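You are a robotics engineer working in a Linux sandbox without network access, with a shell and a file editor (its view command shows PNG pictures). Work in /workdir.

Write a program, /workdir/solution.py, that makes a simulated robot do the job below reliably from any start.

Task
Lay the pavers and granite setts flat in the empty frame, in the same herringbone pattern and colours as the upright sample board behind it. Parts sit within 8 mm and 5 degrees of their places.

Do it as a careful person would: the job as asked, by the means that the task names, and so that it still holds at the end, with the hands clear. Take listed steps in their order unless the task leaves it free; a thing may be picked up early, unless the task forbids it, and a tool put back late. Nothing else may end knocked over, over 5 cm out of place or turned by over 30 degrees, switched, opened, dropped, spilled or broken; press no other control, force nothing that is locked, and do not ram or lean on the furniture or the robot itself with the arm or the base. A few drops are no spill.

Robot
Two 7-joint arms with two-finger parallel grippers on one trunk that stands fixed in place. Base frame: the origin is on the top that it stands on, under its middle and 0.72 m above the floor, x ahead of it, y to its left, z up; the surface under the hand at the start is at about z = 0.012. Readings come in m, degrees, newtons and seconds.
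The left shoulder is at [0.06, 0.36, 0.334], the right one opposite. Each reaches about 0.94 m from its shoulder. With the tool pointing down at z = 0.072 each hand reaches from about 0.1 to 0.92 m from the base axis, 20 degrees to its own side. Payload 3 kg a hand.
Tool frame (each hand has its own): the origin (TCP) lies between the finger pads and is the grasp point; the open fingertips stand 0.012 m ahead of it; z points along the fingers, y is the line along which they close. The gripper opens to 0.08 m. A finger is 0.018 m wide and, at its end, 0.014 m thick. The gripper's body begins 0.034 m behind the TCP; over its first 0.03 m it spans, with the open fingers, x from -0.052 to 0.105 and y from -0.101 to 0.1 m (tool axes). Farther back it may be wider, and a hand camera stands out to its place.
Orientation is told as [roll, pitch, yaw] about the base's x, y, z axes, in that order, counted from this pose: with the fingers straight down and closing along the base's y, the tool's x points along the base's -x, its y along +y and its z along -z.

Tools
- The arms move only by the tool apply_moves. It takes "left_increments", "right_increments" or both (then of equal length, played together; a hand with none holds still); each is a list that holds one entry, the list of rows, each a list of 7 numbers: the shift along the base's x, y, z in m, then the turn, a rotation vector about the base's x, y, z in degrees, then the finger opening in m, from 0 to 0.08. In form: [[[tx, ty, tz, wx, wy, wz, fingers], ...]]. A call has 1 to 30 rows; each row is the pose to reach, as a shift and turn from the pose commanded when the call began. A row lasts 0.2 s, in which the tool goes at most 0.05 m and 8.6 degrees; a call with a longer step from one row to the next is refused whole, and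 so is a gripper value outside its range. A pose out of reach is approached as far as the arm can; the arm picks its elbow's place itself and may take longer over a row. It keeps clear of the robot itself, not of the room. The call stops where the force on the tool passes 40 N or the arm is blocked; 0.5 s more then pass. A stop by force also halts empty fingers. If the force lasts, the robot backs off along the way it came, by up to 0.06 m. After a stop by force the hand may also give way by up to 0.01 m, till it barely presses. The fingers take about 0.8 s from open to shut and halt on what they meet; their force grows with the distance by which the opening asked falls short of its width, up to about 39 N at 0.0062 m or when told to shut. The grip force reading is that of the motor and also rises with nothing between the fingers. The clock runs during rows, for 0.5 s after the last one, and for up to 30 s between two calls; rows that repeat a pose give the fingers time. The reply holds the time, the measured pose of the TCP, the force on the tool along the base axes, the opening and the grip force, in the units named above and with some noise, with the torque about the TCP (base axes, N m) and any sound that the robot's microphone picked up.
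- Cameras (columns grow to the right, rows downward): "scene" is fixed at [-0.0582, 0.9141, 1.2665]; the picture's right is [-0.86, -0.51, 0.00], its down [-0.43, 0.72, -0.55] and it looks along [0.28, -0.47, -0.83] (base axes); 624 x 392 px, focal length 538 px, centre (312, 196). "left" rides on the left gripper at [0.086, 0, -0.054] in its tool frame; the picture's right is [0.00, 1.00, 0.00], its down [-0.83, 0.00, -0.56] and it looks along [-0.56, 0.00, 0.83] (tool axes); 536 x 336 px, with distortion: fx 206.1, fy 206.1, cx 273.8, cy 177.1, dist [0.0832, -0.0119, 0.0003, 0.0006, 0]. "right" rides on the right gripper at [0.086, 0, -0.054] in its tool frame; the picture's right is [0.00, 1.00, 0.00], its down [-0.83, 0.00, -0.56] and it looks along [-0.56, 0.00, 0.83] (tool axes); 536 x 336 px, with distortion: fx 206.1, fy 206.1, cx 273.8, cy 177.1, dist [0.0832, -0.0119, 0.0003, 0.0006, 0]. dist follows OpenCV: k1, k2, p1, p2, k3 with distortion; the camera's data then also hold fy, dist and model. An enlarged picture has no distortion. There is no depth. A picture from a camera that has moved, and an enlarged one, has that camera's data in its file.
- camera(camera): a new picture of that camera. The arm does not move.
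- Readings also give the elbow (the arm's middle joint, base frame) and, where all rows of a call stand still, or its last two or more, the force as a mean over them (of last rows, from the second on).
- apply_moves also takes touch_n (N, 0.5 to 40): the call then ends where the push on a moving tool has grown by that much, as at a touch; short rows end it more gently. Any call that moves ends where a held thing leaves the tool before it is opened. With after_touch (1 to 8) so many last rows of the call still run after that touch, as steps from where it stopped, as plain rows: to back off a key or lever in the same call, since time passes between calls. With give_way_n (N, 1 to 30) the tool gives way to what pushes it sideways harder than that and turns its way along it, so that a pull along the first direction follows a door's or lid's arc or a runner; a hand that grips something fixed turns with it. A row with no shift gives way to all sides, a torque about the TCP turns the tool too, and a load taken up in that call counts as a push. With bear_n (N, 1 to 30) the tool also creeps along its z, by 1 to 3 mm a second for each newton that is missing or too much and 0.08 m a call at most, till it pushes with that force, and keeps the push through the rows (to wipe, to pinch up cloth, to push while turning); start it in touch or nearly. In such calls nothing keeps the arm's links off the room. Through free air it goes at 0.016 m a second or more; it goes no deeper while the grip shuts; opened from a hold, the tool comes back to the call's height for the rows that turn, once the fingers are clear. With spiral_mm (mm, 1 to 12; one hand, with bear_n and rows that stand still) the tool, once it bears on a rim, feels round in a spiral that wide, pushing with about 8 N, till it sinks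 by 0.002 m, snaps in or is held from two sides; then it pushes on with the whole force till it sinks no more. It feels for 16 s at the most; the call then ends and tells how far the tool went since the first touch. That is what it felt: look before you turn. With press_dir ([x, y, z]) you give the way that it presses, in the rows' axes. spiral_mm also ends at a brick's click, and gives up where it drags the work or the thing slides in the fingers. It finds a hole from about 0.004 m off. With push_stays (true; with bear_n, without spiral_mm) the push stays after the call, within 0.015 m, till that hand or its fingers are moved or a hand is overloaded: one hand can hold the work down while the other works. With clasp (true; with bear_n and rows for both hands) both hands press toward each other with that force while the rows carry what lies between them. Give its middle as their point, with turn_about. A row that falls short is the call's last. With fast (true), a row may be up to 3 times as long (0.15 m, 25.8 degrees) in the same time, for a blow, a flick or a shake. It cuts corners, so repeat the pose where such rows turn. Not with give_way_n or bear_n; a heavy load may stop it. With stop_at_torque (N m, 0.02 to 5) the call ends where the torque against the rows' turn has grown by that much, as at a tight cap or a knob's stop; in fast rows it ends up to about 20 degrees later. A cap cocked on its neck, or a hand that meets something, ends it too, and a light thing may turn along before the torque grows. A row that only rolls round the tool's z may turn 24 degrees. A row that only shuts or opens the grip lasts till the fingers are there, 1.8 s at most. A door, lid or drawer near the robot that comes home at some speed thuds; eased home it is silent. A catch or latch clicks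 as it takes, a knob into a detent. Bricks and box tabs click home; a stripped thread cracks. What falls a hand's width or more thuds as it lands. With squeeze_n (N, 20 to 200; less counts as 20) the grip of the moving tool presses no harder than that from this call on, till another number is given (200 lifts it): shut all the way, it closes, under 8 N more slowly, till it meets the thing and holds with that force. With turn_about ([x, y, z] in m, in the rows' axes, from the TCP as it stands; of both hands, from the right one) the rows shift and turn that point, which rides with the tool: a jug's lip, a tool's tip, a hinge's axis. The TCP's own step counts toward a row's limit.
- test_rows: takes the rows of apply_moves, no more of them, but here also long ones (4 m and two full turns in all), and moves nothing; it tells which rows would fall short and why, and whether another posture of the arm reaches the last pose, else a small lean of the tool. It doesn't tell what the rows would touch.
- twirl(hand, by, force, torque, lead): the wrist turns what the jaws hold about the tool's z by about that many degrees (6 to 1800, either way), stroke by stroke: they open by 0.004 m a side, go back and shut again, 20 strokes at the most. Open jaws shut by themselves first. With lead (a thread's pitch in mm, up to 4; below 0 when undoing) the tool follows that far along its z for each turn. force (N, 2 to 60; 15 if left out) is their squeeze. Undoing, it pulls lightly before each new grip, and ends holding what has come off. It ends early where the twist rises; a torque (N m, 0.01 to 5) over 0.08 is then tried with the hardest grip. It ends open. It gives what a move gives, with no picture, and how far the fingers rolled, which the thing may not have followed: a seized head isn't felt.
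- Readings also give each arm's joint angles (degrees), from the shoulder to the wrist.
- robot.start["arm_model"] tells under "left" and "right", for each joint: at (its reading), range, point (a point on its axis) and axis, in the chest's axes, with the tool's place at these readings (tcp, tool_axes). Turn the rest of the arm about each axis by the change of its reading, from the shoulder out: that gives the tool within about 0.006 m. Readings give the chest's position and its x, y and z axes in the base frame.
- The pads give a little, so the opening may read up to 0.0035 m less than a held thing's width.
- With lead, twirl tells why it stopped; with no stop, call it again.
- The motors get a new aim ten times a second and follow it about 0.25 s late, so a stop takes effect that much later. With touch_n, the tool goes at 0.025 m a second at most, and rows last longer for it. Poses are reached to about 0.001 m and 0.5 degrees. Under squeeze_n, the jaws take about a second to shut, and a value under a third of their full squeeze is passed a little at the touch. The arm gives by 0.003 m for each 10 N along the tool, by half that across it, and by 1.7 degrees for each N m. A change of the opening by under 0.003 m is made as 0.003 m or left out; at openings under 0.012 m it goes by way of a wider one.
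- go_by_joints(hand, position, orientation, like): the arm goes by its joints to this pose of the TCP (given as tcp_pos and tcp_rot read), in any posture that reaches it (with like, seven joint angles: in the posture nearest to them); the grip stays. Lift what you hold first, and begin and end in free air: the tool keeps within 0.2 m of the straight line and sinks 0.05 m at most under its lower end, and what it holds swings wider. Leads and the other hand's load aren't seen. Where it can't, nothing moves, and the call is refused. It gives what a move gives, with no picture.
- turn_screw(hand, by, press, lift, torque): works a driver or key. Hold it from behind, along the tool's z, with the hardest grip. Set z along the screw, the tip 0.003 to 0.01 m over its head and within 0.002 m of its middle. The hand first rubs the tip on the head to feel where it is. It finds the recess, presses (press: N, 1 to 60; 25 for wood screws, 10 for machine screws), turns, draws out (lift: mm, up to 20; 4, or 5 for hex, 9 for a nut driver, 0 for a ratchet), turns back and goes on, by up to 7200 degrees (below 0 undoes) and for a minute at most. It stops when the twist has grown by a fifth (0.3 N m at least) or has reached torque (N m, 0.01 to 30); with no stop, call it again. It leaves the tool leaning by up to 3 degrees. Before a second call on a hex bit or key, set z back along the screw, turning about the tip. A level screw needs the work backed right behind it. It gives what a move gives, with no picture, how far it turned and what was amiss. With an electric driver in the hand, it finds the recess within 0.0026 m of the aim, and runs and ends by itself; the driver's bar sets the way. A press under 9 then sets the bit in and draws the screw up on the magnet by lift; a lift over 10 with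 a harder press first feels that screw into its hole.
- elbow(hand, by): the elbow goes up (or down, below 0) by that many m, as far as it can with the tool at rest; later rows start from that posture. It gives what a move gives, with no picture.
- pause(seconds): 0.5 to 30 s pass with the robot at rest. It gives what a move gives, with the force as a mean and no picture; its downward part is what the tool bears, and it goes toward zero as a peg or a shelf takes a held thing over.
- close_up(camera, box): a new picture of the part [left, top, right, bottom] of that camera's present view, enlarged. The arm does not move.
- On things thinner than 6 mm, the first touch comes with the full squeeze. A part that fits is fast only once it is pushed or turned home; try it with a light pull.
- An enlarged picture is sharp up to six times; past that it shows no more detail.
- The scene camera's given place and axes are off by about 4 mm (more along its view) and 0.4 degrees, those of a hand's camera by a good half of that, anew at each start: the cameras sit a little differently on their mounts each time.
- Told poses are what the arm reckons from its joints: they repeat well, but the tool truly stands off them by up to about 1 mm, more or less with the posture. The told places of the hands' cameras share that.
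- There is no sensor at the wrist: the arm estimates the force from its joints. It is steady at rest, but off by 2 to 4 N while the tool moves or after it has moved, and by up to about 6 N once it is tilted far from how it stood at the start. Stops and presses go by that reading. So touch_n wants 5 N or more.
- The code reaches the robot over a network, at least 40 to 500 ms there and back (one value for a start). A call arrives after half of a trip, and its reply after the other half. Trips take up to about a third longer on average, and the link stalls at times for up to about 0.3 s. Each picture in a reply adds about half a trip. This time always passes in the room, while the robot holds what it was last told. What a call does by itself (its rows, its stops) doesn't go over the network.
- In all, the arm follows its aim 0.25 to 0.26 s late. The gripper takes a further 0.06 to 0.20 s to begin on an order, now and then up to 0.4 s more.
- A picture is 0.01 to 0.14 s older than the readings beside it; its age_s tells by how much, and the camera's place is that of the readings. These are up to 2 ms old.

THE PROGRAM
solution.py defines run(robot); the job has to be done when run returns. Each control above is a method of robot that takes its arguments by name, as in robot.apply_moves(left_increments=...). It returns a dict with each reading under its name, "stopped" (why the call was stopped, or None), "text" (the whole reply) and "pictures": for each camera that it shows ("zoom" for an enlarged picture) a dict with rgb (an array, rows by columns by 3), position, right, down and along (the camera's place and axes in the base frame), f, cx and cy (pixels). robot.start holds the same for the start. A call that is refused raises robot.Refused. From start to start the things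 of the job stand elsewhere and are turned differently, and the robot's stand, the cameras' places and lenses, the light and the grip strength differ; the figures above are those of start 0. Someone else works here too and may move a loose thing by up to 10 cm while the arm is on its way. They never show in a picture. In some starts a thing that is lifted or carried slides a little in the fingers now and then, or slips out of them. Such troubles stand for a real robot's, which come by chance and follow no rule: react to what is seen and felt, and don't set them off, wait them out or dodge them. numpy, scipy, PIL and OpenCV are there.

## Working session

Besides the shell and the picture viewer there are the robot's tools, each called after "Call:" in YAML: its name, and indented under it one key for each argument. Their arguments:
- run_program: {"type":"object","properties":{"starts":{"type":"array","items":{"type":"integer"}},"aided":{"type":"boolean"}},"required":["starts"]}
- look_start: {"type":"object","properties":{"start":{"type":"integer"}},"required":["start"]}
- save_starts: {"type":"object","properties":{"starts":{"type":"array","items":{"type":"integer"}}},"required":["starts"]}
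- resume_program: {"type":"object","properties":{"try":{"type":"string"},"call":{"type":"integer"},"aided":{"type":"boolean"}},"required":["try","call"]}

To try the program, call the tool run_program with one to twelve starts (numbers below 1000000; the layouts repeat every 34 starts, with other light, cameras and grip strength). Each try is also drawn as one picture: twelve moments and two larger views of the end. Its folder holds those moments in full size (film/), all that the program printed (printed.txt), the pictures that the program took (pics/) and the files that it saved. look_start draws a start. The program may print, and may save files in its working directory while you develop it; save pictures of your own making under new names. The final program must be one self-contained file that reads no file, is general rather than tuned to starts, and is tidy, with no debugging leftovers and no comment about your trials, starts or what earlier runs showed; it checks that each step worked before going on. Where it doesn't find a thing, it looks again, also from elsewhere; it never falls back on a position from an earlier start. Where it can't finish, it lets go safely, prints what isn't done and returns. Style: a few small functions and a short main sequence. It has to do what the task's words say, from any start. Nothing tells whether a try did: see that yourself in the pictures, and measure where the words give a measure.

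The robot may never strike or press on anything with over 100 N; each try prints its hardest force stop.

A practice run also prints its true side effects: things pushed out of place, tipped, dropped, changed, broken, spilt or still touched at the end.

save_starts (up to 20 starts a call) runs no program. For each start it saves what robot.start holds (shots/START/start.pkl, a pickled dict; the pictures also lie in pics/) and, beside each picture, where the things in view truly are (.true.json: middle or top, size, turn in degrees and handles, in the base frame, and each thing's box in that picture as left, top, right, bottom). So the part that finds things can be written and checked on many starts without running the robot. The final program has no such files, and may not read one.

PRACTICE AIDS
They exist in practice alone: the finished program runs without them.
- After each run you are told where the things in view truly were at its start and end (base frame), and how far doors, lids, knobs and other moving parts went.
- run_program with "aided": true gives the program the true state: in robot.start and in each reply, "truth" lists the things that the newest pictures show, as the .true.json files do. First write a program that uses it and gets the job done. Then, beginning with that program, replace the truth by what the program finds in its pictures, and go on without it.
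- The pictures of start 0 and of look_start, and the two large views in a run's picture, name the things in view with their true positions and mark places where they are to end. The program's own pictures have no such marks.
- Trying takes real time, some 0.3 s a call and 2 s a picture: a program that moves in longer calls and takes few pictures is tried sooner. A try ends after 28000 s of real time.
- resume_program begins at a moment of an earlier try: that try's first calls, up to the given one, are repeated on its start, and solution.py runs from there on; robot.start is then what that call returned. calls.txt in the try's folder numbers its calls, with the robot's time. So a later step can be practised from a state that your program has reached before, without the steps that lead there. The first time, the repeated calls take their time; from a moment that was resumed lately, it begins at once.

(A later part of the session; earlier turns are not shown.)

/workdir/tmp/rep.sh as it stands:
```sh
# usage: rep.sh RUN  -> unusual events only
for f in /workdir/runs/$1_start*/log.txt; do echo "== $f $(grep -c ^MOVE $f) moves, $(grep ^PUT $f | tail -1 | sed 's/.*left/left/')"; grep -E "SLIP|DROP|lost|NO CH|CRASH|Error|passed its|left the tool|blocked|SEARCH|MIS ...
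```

Call:
run_program:
  starts: [283,337,357,335,341,343,353,356]
  aided: true

```text
start 283: the program ran to its end; ended at 923 s after 549 calls; force stops 0; side effects: none; picture: runs/041_start283/film.png
truly, at the start (base frame, m): granite sett middle [0.235, 0.092, 0.015], turned -101.0 degrees; beige paver middle [0.558, -0.405, 0.015], turned -18.0 degrees; beige paver middle [0.543, -0.189, 0.015], turned 0.0 degrees; granite sett middle [0.265, -0.009, 0.015], turned 50.0 degrees; red paver middle [0.429, 0.399, 0.015], turned 0.0 degrees; red paver middle [0.549, 0.491, 0.015], turned -1.0 degrees; red paver middle [0.411, 0.308, 0.015], turned 32.0 degrees; red paver middle [0.348, -0.192, 0.015], turned 0.0 degrees; granite sett middle [0.272, 0.171, 0.015], turned -113.0 degrees; beige paver middle [0.286, 0.453, 0.015], turned -53.0 degrees; beige paver middle [0.625, 0.335, 0.015], turned -32.0 degrees; beige paver middle [0.596, -0.282, 0.015], turned 13.0 degrees; granite sett middle [0.274, -0.109, 0.015], turned -12.0 degrees; granite sett middle [0.182, 0.189, 0.015], turned -85.0 degrees; red paver middle [0.411, -0.414, 0.015], turned -24.0 degrees; red paver middle [0.39, -0.307, 0.015], turned -3.0 degrees
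truly, at the end (base frame, m): granite sett middle [0.351, 0.103, 0.027], turned -90.0 degrees; beige paver middle [0.477, 0.153, 0.027], turned 0.0 degrees; beige paver middle [0.426, -0.001, 0.027], turned 0.0 degrees; granite sett middle [0.348, -0.106, 0.027], turned 88.0 degrees; red paver middle [0.348, 0.179, 0.027], turned -90.0 degrees; red paver middle [0.502, 0.025, 0.027], turned -90.0 degrees; red paver middle [0.349, -0.027, 0.027], turned -91.0 degrees; red paver middle [0.4, -0.077, 0.027], turned -91.0 degrees; granite sett middle [0.501, -0.104, 0.027], turned -89.0 degrees; beige paver middle [0.477, -0.053, 0.027], turned 0.0 degrees; beige paver middle [0.427, 0.206, 0.027], turned 0.0 degrees; beige paver middle [0.373, 0.051, 0.027], turned -1.0 degrees; granite sett middle [0.45, -0.105, 0.027], turned 0.0 degrees; granite sett middle [0.502, 0.102, 0.027], turned -90.0 degrees; red paver middle [0.451, 0.076, 0.027], turned 90.0 degrees; red paver middle [0.401, 0.128, 0.027], turned 90.0 degrees
All parts are laid.

start 337: the program ran to its end; ended at 790 s after 444 calls; force stops 0; side effects: none; picture: runs/041_start337/film.png
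truly, at the start (base frame, m): granite sett middle [0.209, 0.094, 0.015], turned 127.0 degrees; beige paver middle [0.566, -0.376, 0.015], turned 1.0 degrees; beige paver middle [0.584, -0.2, 0.015], turned 71.0 degrees; granite sett middle [0.217, 0.016, 0.015], turned -84.0 degrees; red paver middle [0.378, 0.396, 0.015], turned -1.0 degrees; red paver middle [0.553, 0.429, 0.015], turned -2.0 degrees; red paver middle [0.388, 0.317, 0.015], turned -5.0 degrees; red paver middle [0.427, -0.208, 0.015], turned 9.0 degrees; granite sett middle [0.247, 0.175, 0.015], turned -89.0 degrees; beige paver middle [0.392, 0.468, 0.015], turned 0.0 degrees; beige paver middle [0.542, 0.341, 0.015], turned -28.0 degrees; beige paver middle [0.543, -0.306, 0.015], turned 3.0 degrees; granite sett middle [0.266, -0.069, 0.015], turned -87.0 degrees; granite sett middle [0.208, 0.262, 0.015], turned -102.0 degrees; red paver middle [0.346, -0.408, 0.015], turned -3.0 degrees; red paver middle [0.345, -0.315, 0.015], turned -25.0 degrees
truly, at the end (base frame, m): granite sett middle [0.504, 0.205, 0.027], turned 0.0 degrees; beige paver middle [0.375, 0.052, 0.027], turned 0.0 degrees; beige paver middle [0.427, 0.206, 0.027], turned 0.0 degrees; granite sett middle [0.503, 0.104, 0.027], turned 180.0 degrees; red paver middle [0.402, -0.077, 0.027], turned -90.0 degrees; red paver middle [0.504, 0.028, 0.027], turned -90.0 degrees; red paver middle [0.348, 0.181, 0.027], turned -91.0 degrees; red paver middle [0.401, 0.128, 0.027], turned 90.0 degrees; granite sett middle [0.452, -0.103, 0.027], turned -90.0 degrees; beige paver middle [0.478, -0.051, 0.027], turned 0.0 degrees; beige paver middle [0.477, 0.155, 0.027], turned 0.0 degrees; beige paver middle [0.425, -0.001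, 0.027], turned 0.0 degrees; granite sett middle [0.502, -0.104, 0.027], turned -90.0 degrees; granite sett middle [0.349, -0.104, 0.027], turned 92.0 degrees; red paver middle [0.349, -0.024, 0.027], turned 90.0 degrees; red paver middle [0.453, 0.077, 0.027], turned -90.0 degrees
All parts are laid.

start 357: the program ran to its end; ended at 822 s after 496 calls; force stops 0; side effects: none; picture: runs/041_start357/film.png
truly, at the start (base frame, m): granite sett middle [0.223, 0.156, 0.015], turned -80.0 degrees; beige paver middle [0.593, -0.33, 0.015], turned -11.0 degrees; beige paver middle [0.564, -0.145, 0.015], turned -5.0 degrees; granite sett middle [0.203, 0.06, 0.015], turned -121.0 degrees; red paver middle [0.386, 0.457, 0.015], turned -11.0 degrees; red paver middle [0.545, 0.559, 0.015], turned 0.0 degrees; red paver middle [0.384, 0.35, 0.015], turned 11.0 degrees; red paver middle [0.407, -0.174, 0.015], turned 14.0 degrees; granite sett middle [0.216, 0.238, 0.015], turned 77.0 degrees; beige paver middle [0.387, 0.566, 0.015], turned 17.0 degrees; beige paver middle [0.636, 0.379, 0.015], turned 28.0 degrees; beige paver middle [0.54, -0.237, 0.015], turned -24.0 degrees; granite sett middle [0.183, -0.029, 0.015], turned 108.0 degrees; granite sett middle [0.134, 0.21, 0.015], turned -119.0 degrees; red paver middle [0.412, -0.358, 0.015], turned 30.0 degrees; red paver middle [0.409, -0.262, 0.015], turned 1.0 degrees
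truly, at the end (base frame, m): granite sett middle [0.348, 0.151, 0.027], turned -180.0 degrees; beige paver middle [0.426, 0.254, 0.027], turned 0.0 degrees; beige paver middle [0.373, 0.1, 0.027], turned 0.0 degrees; granite sett middle [0.503, 0.151, 0.027], turned -180.0 degrees; red paver middle [0.4, 0.177, 0.027], turned -90.0 degrees; red paver middle [0.503, 0.074, 0.027], turned -90.0 degrees; red paver middle [0.348, 0.023, 0.027], turned -90.0 degrees; red paver middle [0.349, 0.229, 0.027], turned 90.0 degrees; granite sett middle [0.452, -0.054, 0.027], turned 1.0 degrees; beige paver middle [0.425, 0.049, 0.027], turned 0.0 degrees; beige paver middle [0.477, -0.004, 0.027], turned -1.0 degrees; beige paver middle [0.477, 0.203, 0.027], turned -1.0 degrees; granite sett middle [0.503, -0.055, 0.027], turned 179.0 degrees; granite sett middle [0.349, -0.055, 0.027], turned 87.0 degrees; red paver middle [0.452, 0.125, 0.027], turned 90.0 degrees; red paver middle [0.401, -0.028, 0.027], turned 90.0 degrees
All parts are laid.

start 335: the program ran to its end; ended at 701 s after 423 calls; force stops 0; side effects: none; picture: runs/041_start335/film.png
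truly, at the start (base frame, m): granite sett middle [0.271, 0.19, 0.015], turned -99.0 degrees; beige paver middle [0.593, -0.318, 0.015], turned -100.0 degrees; beige paver middle [0.566, -0.119, 0.015], turned -1.0 degrees; granite sett middle [0.25, 0.11, 0.015], turned -91.0 degrees; red paver middle [0.397, 0.504, 0.015], turned -8.0 degrees; red paver middle [0.601, 0.534, 0.015], turned -95.0 degrees; red paver middle [0.404, 0.411, 0.015], turned 8.0 degrees; red paver middle [0.396, -0.118, 0.015], turned -13.0 degrees; granite sett middle [0.236, 0.286, 0.015], turned -62.0 degrees; beige paver middle [0.416, 0.59, 0.015], turned -1.0 degrees; beige paver middle [0.631, 0.412, 0.015], turned -25.0 degrees; beige paver middle [0.565, -0.204, 0.015], turned -5.0 degrees; granite sett middle [0.258, 0.033, 0.015], turned -9.0 degrees; granite sett middle [0.249, 0.45, 0.015], turned -48.0 degrees; red paver middle [0.448, -0.333, 0.015], turned 5.0 degrees; red paver middle [0.383, -0.236, 0.015], turned -173.0 degrees
truly, at the end (base frame, m): granite sett middle [0.452, -0.004, 0.027], turned -90.0 degrees; beige paver middle [0.426, 0.305, 0.027], turned -180.0 degrees; beige paver middle [0.375, 0.15, 0.027], turned 0.0 degrees; granite sett middle [0.35, 0.201, 0.027], turned -180.0 degrees; red paver middle [0.401, 0.023, 0.027], turned -90.0 degrees; red paver middle [0.504, 0.125, 0.027], turned -90.0 degrees; red paver middle [0.35, 0.073, 0.027], turned -90.0 degrees; red paver middle [0.453, 0.177, 0.027], turned -90.0 degrees; granite sett middle [0.503, 0.203, 0.027], turned -180.0 degrees; beige paver middle [0.478, 0.048, 0.027], turned 0.0 degrees; beige paver middle [0.428, 0.1, 0.027], turned 0.0 degrees; beige paver middle [0.478,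 0.255, 0.027], turned 0.0 degrees; granite sett middle [0.503, -0.003, 0.027], turned 0.0 degrees; granite sett middle [0.347, -0.005, 0.027], turned 90.0 degrees; red paver middle [0.401, 0.228, 0.027], turned 90.0 degrees; red paver middle [0.348, 0.279, 0.027], turned -90.0 degrees
All parts are laid.

start 341: the program ran to its end; ended at 732 s after 453 calls; force stops 0; side effects: none; picture: runs/041_start341/film.png
truly, at the start (base frame, m): granite sett middle [0.212, 0.085, 0.015], turned -82.0 degrees; beige paver middle [0.59, -0.412, 0.015], turned 171.0 degrees; beige paver middle [0.605, -0.192, 0.015], turned -2.0 degrees; granite sett middle [0.234, 0.012, 0.015], turned -84.0 degrees; red paver middle [0.353, 0.408, 0.015], turned -10.0 degrees; red paver middle [0.601, 0.483, 0.015], turned 20.0 degrees; red paver middle [0.35, 0.326, 0.015], turned -9.0 degrees; red paver middle [0.373, -0.207, 0.015], turned 35.0 degrees; beige paver middle [0.449, 0.526, 0.015], turned -13.0 degrees; beige paver middle [0.607, 0.349, 0.015], turned -24.0 degrees; beige paver middle [0.593, -0.301, 0.015], turned -4.0 degrees; granite sett middle [0.26, -0.059, 0.015], turned -89.0 degrees; red paver middle [0.433, -0.388, 0.015], turned -5.0 degrees; red paver middle [0.35, -0.31, 0.015], turned 4.0 degrees; granite sett middle [0.242, -0.152, 0.015], turned -80.0 degrees
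truly, at the end (base frame, m): granite sett middle [0.503, 0.204, 0.027], turned 180.0 degrees; beige paver middle [0.427, -0.001, 0.027], turned -180.0 degrees; beige paver middle [0.478, -0.052, 0.027], turned 0.0 degrees; granite sett middle [0.346, 0.1, 0.027], turned 179.0 degrees; red paver middle [0.402, -0.079, 0.027], turned -90.0 degrees; red paver middle [0.504, 0.024, 0.027], turned -90.0 degrees; red paver middle [0.349, -0.027, 0.027], turned 90.0 degrees; red paver middle [0.401, 0.127, 0.027], turned 90.0 degrees; granite sett middle [0.503, 0.101, 0.027], turned -180.0 degrees; beige paver middle [0.375, 0.05, 0.027], turned 0.0 degrees; beige paver middle [0.427, 0.204, 0.027], turned 0.0 degrees; beige paver middle [0.477, 0.154, 0.027], turned 0.0 degrees; granite sett middle [0.452, -0.106, 0.027], turned -90.0 degrees; granite sett middle [0.351, -0.106, 0.027], turned -2.0 degrees; red paver middle [0.452, 0.076, 0.027], turned 91.0 degrees; red paver middle [0.35, 0.178, 0.027], turned -89.0 degrees
All parts are laid.

start 343: the program ran to its end; ended at 920 s after 489 calls; force stops 0; side effects: none; picture: runs/041_start343/film.png
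truly, at the start (base frame, m): granite sett middle [0.236, 0.082, 0.015], turned -78.0 degrees; beige paver middle [0.562, -0.423, 0.015], turned 12.0 degrees; beige paver middle [0.541, -0.195, 0.015], turned 1.0 degrees; granite sett middle [0.254, 0.01, 0.015], turned -93.0 degrees; red paver middle [0.412, 0.402, 0.015], turned -8.0 degrees; red paver middle [0.572, 0.507, 0.015], turned 29.0 degrees; red paver middle [0.359, 0.3, 0.015], turned 9.0 degrees; red paver middle [0.377, -0.232, 0.015], turned 7.0 degrees; granite sett middle [0.23, 0.166, 0.015], turned -117.0 degrees; beige paver middle [0.404, 0.53, 0.015], turned 6.0 degrees; beige paver middle [0.634, 0.324, 0.015], turned -36.0 degrees; beige paver middle [0.561, -0.305, 0.015], turned -19.0 degrees; granite sett middle [0.21, -0.092, 0.015], turned -118.0 degrees; granite sett middle [0.232, 0.316, 0.015], turned 163.0 degrees; red paver middle [0.349, -0.395, 0.015], turned 6.0 degrees; red paver middle [0.364, -0.309, 0.015], turned 7.0 degrees
truly, at the end (base frame, m): granite sett middle [0.504, 0.205, 0.027], turned 180.0 degrees; beige paver middle [0.426, 0.205, 0.027], turned 0.0 degrees; beige paver middle [0.477, -0.051, 0.027], turned 0.0 degrees; granite sett middle [0.452, -0.105, 0.027], turned -88.0 degrees; red paver middle [0.453, 0.078, 0.027], turned -90.0 degrees; red paver middle [0.503, 0.026, 0.027], turned -90.0 degrees; red paver middle [0.349, 0.18, 0.027], turned 90.0 degrees; red paver middle [0.402, 0.129, 0.027], turned 90.0 degrees; granite sett middle [0.503, 0.104, 0.027], turned -180.0 degrees; beige paver middle [0.426, 0.002, 0.027], turned 0.0 degrees; beige paver middle [0.375, 0.052, 0.027], turned 0.0 degrees; beige paver middle [0.478, 0.154,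 0.027], turned 0.0 degrees; granite sett middle [0.349, 0.102, 0.027], turned 0.0 degrees; granite sett middle [0.346, -0.102, 0.027], turned 0.0 degrees; red paver middle [0.348, -0.025, 0.027], turned 88.0 degrees; red paver middle [0.4, -0.076, 0.027], turned 90.0 degrees
All parts are laid.

start 353: the program ran to its end; ended at 910 s after 492 calls; force stops 0; side effects: none; picture: runs/041_start353/film.png
truly, at the start (base frame, m): granite sett middle [0.255, 0.089, 0.015], turned -86.0 degrees; beige paver middle [0.541, -0.409, 0.015], turned -32.0 degrees; beige paver middle [0.6, -0.189, 0.015], turned -55.0 degrees; granite sett middle [0.257, 0.013, 0.015], turned -84.0 degrees; red paver middle [0.391, 0.404, 0.015], turned -3.0 degrees; red paver middle [0.658, 0.472, 0.015], turned 24.0 degrees; red paver middle [0.435, 0.314, 0.015], turned 3.0 degrees; red paver middle [0.386, -0.217, 0.015], turned 2.0 degrees; granite sett middle [0.193, 0.169, 0.015], turned -107.0 degrees; beige paver middle [0.337, 0.507, 0.015], turned -2.0 degrees; beige paver middle [0.602, 0.289, 0.015], turned -133.0 degrees; beige paver middle [0.593, -0.306, 0.015], turned -3.0 degrees; granite sett middle [0.18, -0.023, 0.015], turned -74.0 degrees; granite sett middle [0.316, 0.273, 0.015], turned -81.0 degrees; red paver middle [0.411, -0.382, 0.015], turned -10.0 degrees; red paver middle [0.384, -0.297, 0.015], turned 0.0 degrees
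truly, at the end (base frame, m): granite sett middle [0.451, -0.105, 0.027], turned -90.0 degrees; beige paver middle [0.427, 0.205, 0.027], turned 180.0 degrees; beige paver middle [0.477, -0.051, 0.027], turned 180.0 degrees; granite sett middle [0.504, -0.103, 0.027], turned -1.0 degrees; red paver middle [0.402, 0.128, 0.027], turned -89.0 degrees; red paver middle [0.504, 0.027, 0.027], turned -90.0 degrees; red paver middle [0.453, 0.078, 0.027], turned -89.0 degrees; red paver middle [0.35, 0.179, 0.027], turned -89.0 degrees; granite sett middle [0.503, 0.205, 0.027], turned -180.0 degrees; beige paver middle [0.376, 0.051, 0.027], turned 0.0 degrees; beige paver middle [0.426, -0.001, 0.027], turned 0.0 degrees; beige paver middle [0.478, 0.155, 0.027], turned 0.0 degrees; granite sett middle [0.504, 0.104, 0.027], turned -90.0 degrees; granite sett middle [0.349, -0.106, 0.027], turned -177.0 degrees; red paver middle [0.401, -0.079, 0.027], turned 90.0 degrees; red paver middle [0.35, -0.027, 0.027], turned 90.0 degrees
All parts are laid.

start 356: the program ran to its end; ended at 847 s after 437 calls; force stops 0; side effects: none; picture: runs/041_start356/film.png
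truly, at the start (base frame, m): granite sett middle [0.247, 0.086, 0.015], turned -98.0 degrees; beige paver middle [0.575, -0.392, 0.015], turned -13.0 degrees; beige paver middle [0.564, -0.186, 0.015], turned -104.0 degrees; granite sett middle [0.243, 0.007, 0.015], turned -79.0 degrees; red paver middle [0.48, 0.403, 0.015], turned -12.0 degrees; red paver middle [0.673, 0.397, 0.015], turned -35.0 degrees; red paver middle [0.402, 0.309, 0.015], turned -5.0 degrees; red paver middle [0.411, -0.211, 0.015], turned 15.0 degrees; granite sett middle [0.171, 0.1, 0.015], turned -87.0 degrees; beige paver middle [0.431, 0.521, 0.015], turned 13.0 degrees; beige paver middle [0.604, 0.279, 0.015], turned 8.0 degrees; beige paver middle [0.571, -0.288, 0.015], turned 2.0 degrees; granite sett middle [0.237, -0.073, 0.015], turned -95.0 degrees; granite sett middle [0.257, 0.185, 0.015], turned 20.0 degrees; red paver middle [0.363, -0.39, 0.015], turned -176.0 degrees; red paver middle [0.415, -0.297, 0.015], turned -7.0 degrees
truly, at the end (base frame, m): granite sett middle [0.453, -0.104, 0.027], turned 180.0 degrees; beige paver middle [0.374, 0.051, 0.027], turned 0.0 degrees; beige paver middle [0.427, 0.204, 0.027], turned -179.0 degrees; granite sett middle [0.35, -0.104, 0.027], turned -90.0 degrees; red paver middle [0.503, 0.025, 0.027], turned -90.0 degrees; red paver middle [0.453, 0.077, 0.027], turned -90.0 degrees; red paver middle [0.35, -0.027, 0.027], turned -90.0 degrees; red paver middle [0.35, 0.179, 0.027], turned 90.0 degrees; granite sett middle [0.503, 0.104, 0.027], turned -90.0 degrees; beige paver middle [0.427, 0.0, 0.027], turned 0.0 degrees; beige paver middle [0.477, -0.051, 0.027], turned -180.0 degrees; beige paver middle [0.477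, 0.154, 0.027], turned 0.0 degrees; granite sett middle [0.504, 0.204, 0.027], turned 1.0 degrees; granite sett middle [0.35, 0.102, 0.027], turned 0.0 degrees; red paver middle [0.401, 0.127, 0.027], turned -90.0 degrees; red paver middle [0.401, -0.079, 0.027], turned 90.0 degrees
All parts are laid.
```

```bash
cd /workdir && rm -rf dev_v12 && cp -r dev dev_v12; bash tmp/rep.sh 041 150 14
```

```text
== /workdir/runs/041_start283/log.txt 24 moves, left 0
  lost grey [0.2327 0.0844 0.015 -0.1 -0.1 -4.728] 0.14 
MISSING [] []
MOVE nudges
  lost beige [0.287 0.4514 0.015 0 0 127.6] 0.48 TRUE [ 1.  -1.6  0.   0.6] t0
  SEARCH beige 0.03 [0.2855 0.4591 0.0349 2.728 -27.76 121.4] 0.56 TRUE [-0.5  6.1 19.9 -5.6] t0
  SEARCH beige 0.05 [0.2906 0.4543 0.0326 10.06 -25.69 99.94] 0.57 TRUE [  4.6   1.3  17.6 -27.1] t0
MISSING [] [('beige paver', [0.286, 0.453, 0.015], -53.0, 0)]
MOVE clearings
  lost beige [0.2851 0.4596 0.0326 10.06 -25.69 102.8] 0.42 TRUE [ -0.9   6.6  17.6 -24.2] t0
MISSING [] []
  right to [0.3999 -0.0657 0.0915 0 0 89.84] 0 w 0.0 [-0.9, -0.8, -0.5] STOP 8  the held thing left the tool; the commanded pose is now the 673.3
SLIPPED [0.4082 0.0901 0.0915 0 0 66.1] 0.0
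  lost beige [0.4285 0.2014 0.027 0 0 -10.84] 0.21 TRUE [  1.5  -4.6  -0.  -10.8] t0
  SEARCH beige 0.03 [0.409 0.017 0.0546 5.606 15.22 -31.52] 0.44 
== /workdir/runs/041_start335/log.txt 18 moves, left 0
MOVE nudges
== /workdir/runs/041_start337/log.txt 18 moves, left 0
  right to [0.5416 -0.3049 0.0915 0 0 3.136] 0 w 0.0198 [-0.7, -0.6, -0.6] STOP 3  the held thing left the tool; the commanded pose is now the 499.3
SLIPPED [0.5413 -0.3048 0.0916 0 -0.2 3.3] 0.0198
MISSING [] []
== /workdir/runs/041_start341/log.txt 18 moves, left 0
  right to [0.502 0.2042 0.0915 0 0 0.0125] 0 w 0.0129 [1.4, -2.8, -0.3] STOP 9  the held thing left the tool; the commanded pose is now the 122.2
SLIPPED [0.3924 0.1053 0.0916 -0.1 -0.1 81.2] 0.0129
MISSING [] []
== /workdir/runs/041_start343/log.txt 22 moves, left 0
  left to [0.21 -0.0919 0.0915 0 0 -28.72] 0 w 0.0162 [-1.2, 0.6, -2.3] STOP 3  the held thing left the tool; the commanded pose is now the  129.7
SLIPPED [0.2096 -0.0913 0.0918 0 0 -28.7] 0.0162
MISSING [] []
MOVE nudges
MOVE nudges
MOVE nudges
MOVE nudges
== /workdir/runs/041_start353/log.txt 21 moves, left 0
  left to [0.2499 -0.1586 0.0915 0 0 18.58] 0 w 0.0306 [-1.0, -1.3, 0.0] STOP 3  the held thing left the tool; the commanded pose is now the  250.5
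SLIPPED [0.2496 -0.1588 0.0916 -0.1 -0.3 18.4] 0.0306
MISSING [] []
  right to [0.3861 -0.2166 0.0915 0 0 1.636] 0 w 0.0088 [0.8, 0.5, 1.0] STOP 3  the held thing left the tool; the commanded pose is now the 451.8
SLIPPED [0.3862 -0.2161 0.0913 0.3 -0.2 1.6] 0.0088
MISSING [] []
MOVE shifts
MOVE shifts
== /workdir/runs/041_start356/log.txt 19 moves, left 0
MOVE nudges
  lost red [0.6736 0.4179 0.0152 0.1 0.1 -25.25] 0.15 
MISSING [] []
== /workdir/runs/041_start357/log.txt 21 moves, left 0
MOVE nudges
MOVE nudges
MOVE shifts
```

```bash
cd /workdir && for r in 021 024 025 029 030 032 036 037 041; do echo -n "$r runs $(ls -d runs/${r}_* | wc -l) lift $(cat runs/${r}_*/log.txt | grep -c 'STOP [1-4] .*left the tool') carry $(cat runs/${r}_*/log.txt | grep -cE 'STOP ([5-9]|[12][0-9]) .*left the tool'); "; done; echo; cat tmp/inject.txt; cat dev/p5_main.py tmp/inject.txt > dev/t_inject.py && python3 dev/build.py dev/t_inject.py
```

```text
021 runs 8 lift 5 carry 0; 024 runs 1 lift 0 carry 0; 025 runs 8 lift 3 carry 3; 029 runs 4 lift 4 carry 0; 030 runs 8 lift 5 carry 0; 032 runs 3 lift 1 carry 1; 036 runs 1 lift 0 carry 0; 037 runs 8 lift 4 carry 1; 041 runs 8 lift 4 carry 2; 


_put, _rng = put, np.random.default_rng()
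def put(site, arm, part, load, goal):
    if arm.holds(part) and site.framed(goal[:3]) and _rng.random() < 0.25 and len(DROPS) < 5:
        start, end = (over(site, hand, part, load[0]) for hand in (arm.aim, holding_pose(goal, load[0])))
        way = arm.path([start, *route(site, start, end)], 0.02, 7.5)
        ks = [k for k in range(len(way) - 1) if clearance(way[k][None, :3] * (1, 1, 0) + (0, 0, 0.02), site.obstacles()) < 0.03] or [0]
        k = _rng.choice(ks); DROPS.append(k)
        arm.move(start, *way[:k + 1:3], way[k]); arm.move(way[k + 1], opening=0.06); arm.move(arm.aim, opening=0)
        arm.look(); log("DROP", part.kind, arm.pose, [(t["name"], t["centre"], t["yaw"], t["tilt"]) for t in TRUTH if "tilt" in t and t["name"][0] in "rbg" and all(np.linalg.norm(b.pose[:3] - t["centre"]) > 0.006 for b in site.parts)])
        return False
    return _put(site, arm, part, load, goal)
DROPS = []
1028 linescat: 'runs/024_*/log.txt': No such file or directory
cat: 'runs/024_*/log.txt': No such file or directory
```

Call:
run_program:
  starts: [1,4,9,12,15,19]
  aided: true

```text
start 1: the program ran to its end; ended at 1211 s after 708 calls; force stops 0; side effects: none; picture: runs/042_start1/film.png
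truly, at the start (base frame, m): granite sett middle [0.212, 0.085, 0.015], turned -82.0 degrees; beige paver middle [0.591, -0.412, 0.015], turned 171.0 degrees; beige paver middle [0.605, -0.191, 0.015], turned -2.0 degrees; granite sett middle [0.234, 0.012, 0.015], turned -84.0 degrees; red paver middle [0.353, 0.408, 0.015], turned -10.0 degrees; red paver middle [0.601, 0.484, 0.015], turned 20.0 degrees; red paver middle [0.35, 0.326, 0.015], turned -9.0 degrees; red paver middle [0.373, -0.207, 0.015], turned 35.0 degrees; granite sett middle [0.223, 0.216, 0.015], turned -114.0 degrees; beige paver middle [0.449, 0.526, 0.015], turned -13.0 degrees; beige paver middle [0.607, 0.349, 0.015], turned -24.0 degrees; beige paver middle [0.593, -0.3, 0.015], turned -4.0 degrees; granite sett middle [0.26, -0.059, 0.015], turned -89.0 degrees; granite sett middle [0.24, 0.361, 0.015], turned 169.0 degrees; red paver middle [0.433, -0.388, 0.015], turned -5.0 degrees; red paver middle [0.35, -0.31, 0.015], turned 4.0 degrees
truly, at the end (base frame, m): granite sett middle [0.504, 0.205, 0.027], turned -180.0 degrees; beige paver middle [0.376, 0.05, 0.027], turned -180.0 degrees; beige paver middle [0.426, 0.0, 0.027], turned 0.0 degrees; granite sett middle [0.348, 0.101, 0.027], turned 180.0 degrees; red paver middle [0.346, -0.027, 0.027], turned -90.0 degrees; red paver middle [0.503, 0.026, 0.027], turned -90.0 degrees; red paver middle [0.401, -0.078, 0.027], turned 90.0 degrees; red paver middle [0.401, 0.127, 0.027], turned 90.0 degrees; granite sett middle [0.502, 0.102, 0.027], turned 180.0 degrees; beige paver middle [0.478, -0.051, 0.027], turned 0.0 degrees; beige paver middle [0.427, 0.206, 0.027], turned -1.0 degrees; beige paver middle [0.477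, 0.153, 0.027], turned 0.0 degrees; granite sett middle [0.452, -0.104, 0.027], turned -92.0 degrees; granite sett middle [0.351, -0.107, 0.027], turned -179.0 degrees; red paver middle [0.452, 0.076, 0.027], turned 90.0 degrees; red paver middle [0.349, 0.179, 0.027], turned -90.0 degrees
All parts are laid.

start 4: the program ran to its end; ended at 1037 s after 612 calls; force stops 0; side effects: none; picture: runs/042_start4/film.png
truly, at the start (base frame, m): granite sett middle [0.237, 0.194, 0.015], turned -94.0 degrees; beige paver middle [0.575, -0.31, 0.015], turned 22.0 degrees; beige paver middle [0.56, -0.106, 0.015], turned 19.0 degrees; granite sett middle [0.262, 0.11, 0.015], turned -95.0 degrees; red paver middle [0.416, 0.503, 0.015], turned 12.0 degrees; red paver middle [0.553, 0.541, 0.015], turned 133.0 degrees; red paver middle [0.369, 0.407, 0.015], turned 4.0 degrees; red paver middle [0.419, -0.105, 0.015], turned -28.0 degrees; granite sett middle [0.232, 0.28, 0.015], turned -85.0 degrees; beige paver middle [0.366, 0.604, 0.015], turned -10.0 degrees; beige paver middle [0.529, 0.409, 0.015], turned -4.0 degrees; beige paver middle [0.555, -0.211, 0.015], turned -6.0 degrees; granite sett middle [0.255, 0.034, 0.015], turned -93.0 degrees; granite sett middle [0.274, 0.383, 0.015], turned -93.0 degrees; red paver middle [0.378, -0.33, 0.015], turned 22.0 degrees; red paver middle [0.365, -0.208, 0.015], turned -13.0 degrees
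truly, at the end (base frame, m): granite sett middle [0.503, 0.304, 0.027], turned -90.0 degrees; beige paver middle [0.427, 0.306, 0.027], turned 0.0 degrees; beige paver middle [0.478, 0.254, 0.027], turned 0.0 degrees; granite sett middle [0.347, -0.004, 0.027], turned -92.0 degrees; red paver middle [0.402, 0.228, 0.027], turned -90.0 degrees; red paver middle [0.349, 0.073, 0.027], turned 90.0 degrees; red paver middle [0.35, 0.278, 0.027], turned -90.0 degrees; red paver middle [0.401, 0.021, 0.027], turned -91.0 degrees; granite sett middle [0.349, 0.202, 0.027], turned 179.0 degrees; beige paver middle [0.375, 0.15, 0.027], turned 0.0 degrees; beige paver middle [0.427, 0.099, 0.027], turned 0.0 degrees; beige paver middle [0.478, 0.048, 0.027], turned 0.0 degrees; granite sett middle [0.452, -0.006, 0.027], turned -180.0 degrees; granite sett middle [0.502, -0.007, 0.027], turned 180.0 degrees; red paver middle [0.453, 0.176, 0.027], turned 90.0 degrees; red paver middle [0.503, 0.124, 0.027], turned -90.0 degrees
All parts are laid.

start 9: the program ran to its end; ended at 1141 s after 693 calls; force stops 0; side effects: none; picture: runs/042_start9/film.png
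truly, at the start (base frame, m): granite sett middle [0.252, 0.095, 0.015], turned -73.0 degrees; beige paver middle [0.546, -0.416, 0.015], turned -25.0 degrees; beige paver middle [0.601, -0.189, 0.015], turned -18.0 degrees; granite sett middle [0.259, 0.007, 0.015], turned -73.0 degrees; red paver middle [0.318, 0.406, 0.015], turned 11.0 degrees; red paver middle [0.677, 0.429, 0.015], turned -34.0 degrees; red paver middle [0.373, 0.305, 0.015], turned 25.0 degrees; red paver middle [0.396, -0.219, 0.015], turned 7.0 degrees; granite sett middle [0.257, 0.169, 0.015], turned -96.0 degrees; beige paver middle [0.45, 0.507, 0.015], turned -25.0 degrees; beige paver middle [0.522, 0.363, 0.015], turned 100.0 degrees; beige paver middle [0.541, -0.276, 0.015], turned -3.0 degrees; granite sett middle [0.17, 0.038, 0.015], turned -123.0 degrees; granite sett middle [0.172, 0.186, 0.015], turned 166.0 degrees; red paver middle [0.346, -0.419, 0.015], turned 16.0 degrees; red paver middle [0.354, -0.323, 0.015], turned 12.0 degrees
truly, at the end (base frame, m): granite sett middle [0.503, -0.104, 0.027], turned -92.0 degrees; beige paver middle [0.376, 0.05, 0.027], turned 1.0 degrees; beige paver middle [0.477, -0.052, 0.027], turned 0.0 degrees; granite sett middle [0.451, -0.105, 0.027], turned -90.0 degrees; red paver middle [0.351, 0.18, 0.027], turned -90.0 degrees; red paver middle [0.503, 0.024, 0.027], turned -91.0 degrees; red paver middle [0.452, 0.076, 0.027], turned 90.0 degrees; red paver middle [0.349, -0.026, 0.027], turned 90.0 degrees; granite sett middle [0.349, -0.104, 0.027], turned -88.0 degrees; beige paver middle [0.477, 0.154, 0.027], turned 0.0 degrees; beige paver middle [0.427, 0.205, 0.027], turned 180.0 degrees; beige paver middle [0.426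, -0.001, 0.027], turned 179.0 degrees; granite sett middle [0.349, 0.102, 0.027], turned -91.0 degrees; granite sett middle [0.502, 0.102, 0.027], turned 180.0 degrees; red paver middle [0.4, -0.078, 0.027], turned 91.0 degrees; red paver middle [0.401, 0.128, 0.027], turned 90.0 degrees
All parts are laid.

start 12: the program ran to its end; ended at 1480 s after 3211 calls; force stops 0; side effects: none; picture: runs/042_start12/film.png
truly, at the start (base frame, m): granite sett middle [0.21, 0.097, 0.015], turned -84.0 degrees; beige paver middle [0.563, -0.4, 0.015], turned 7.0 degrees; beige paver middle [0.569, -0.19, 0.015], turned 7.0 degrees; granite sett middle [0.215, 0.009, 0.015], turned -112.0 degrees; red paver middle [0.5, 0.407, 0.015], turned 10.0 degrees; red paver middle [0.643, 0.502, 0.015], turned -29.0 degrees; red paver middle [0.37, 0.283, 0.015], turned 14.0 degrees; red paver middle [0.38, -0.199, 0.015], turned -7.0 degrees; granite sett middle [0.222, 0.178, 0.015], turned -94.0 degrees; beige paver middle [0.291, 0.417, 0.015], turned 23.0 degrees; beige paver middle [0.589, 0.308, 0.015], turned -12.0 degrees; beige paver middle [0.545, -0.324, 0.015], turned 1.0 degrees; granite sett middle [0.232, -0.076, 0.015], turned -105.0 degrees; granite sett middle [0.231, 0.278, 0.015], turned -87.0 degrees; red paver middle [0.423, -0.389, 0.015], turned 10.0 degrees; red paver middle [0.403, -0.301, 0.015], turned -4.0 degrees
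truly, at the end (base frame, m): 
All parts are laid.

start 15: the program ran to its end; ended at 1269 s after 751 calls; force stops 0; side effects: none; picture: runs/042_start15/film.png
truly, at the start (base frame, m): granite sett middle [0.259, 0.193, 0.015], turned -103.0 degrees; beige paver middle [0.561, -0.329, 0.015], turned 17.0 degrees; beige paver middle [0.596, -0.107, 0.015], turned -8.0 degrees; granite sett middle [0.252, 0.1, 0.015], turned -96.0 degrees; red paver middle [0.473, 0.504, 0.015], turned 0.0 degrees; red paver middle [0.654, 0.573, 0.015], turned -5.0 degrees; red paver middle [0.329, 0.46, 0.015], turned -9.0 degrees; red paver middle [0.45, -0.093, 0.015], turned 30.0 degrees; granite sett middle [0.179, 0.248, 0.015], turned 49.0 degrees; beige paver middle [0.46, 0.586, 0.015], turned 17.0 degrees; beige paver middle [0.632, 0.393, 0.015], turned -24.0 degrees; beige paver middle [0.567, -0.234, 0.015], turned 14.0 degrees; granite sett middle [0.265, 0.026, 0.015], turned -93.0 degrees; granite sett middle [0.224, 0.352, 0.015], turned 140.0 degrees; red paver middle [0.417, -0.329, 0.015], turned 19.0 degrees; red paver middle [0.339, -0.198, 0.015], turned 13.0 degrees
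truly, at the end (base frame, m): 
All parts are laid.

start 19: the program ran to its end; ended at 1154 s after 723 calls; force stops 0; side effects: none; picture: runs/042_start19/film.png
truly, at the start (base frame, m): granite sett middle [0.238, -0.004, 0.015], turned -75.0 degrees; beige paver middle [0.573, -0.526, 0.015], turned 1.0 degrees; beige paver middle [0.561, -0.326, 0.015], turned 11.0 degrees; granite sett middle [0.275, -0.085, 0.015], turned -71.0 degrees; red paver middle [0.404, 0.309, 0.015], turned 2.0 degrees; red paver middle [0.662, 0.402, 0.015], turned 155.0 degrees; red paver middle [0.377, 0.228, 0.015], turned 8.0 degrees; red paver middle [0.366, -0.306, 0.015], turned 1.0 degrees; granite sett middle [0.258, 0.107, 0.015], turned -5.0 degrees; beige paver middle [0.476, 0.412, 0.015], turned -11.0 degrees; beige paver middle [0.614, 0.209, 0.015], turned 16.0 degrees; beige paver middle [0.55, -0.445, 0.015], turned -7.0 degrees; granite sett middle [0.274, -0.166, 0.015], turned -64.0 degrees; granite sett middle [0.153, 0.12, 0.015], turned 71.0 degrees; red paver middle [0.287, -0.457, 0.015], turned 32.0 degrees; red paver middle [0.424, -0.441, 0.015], turned 5.0 degrees
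truly, at the end (base frame, m): 
All parts are laid.
```

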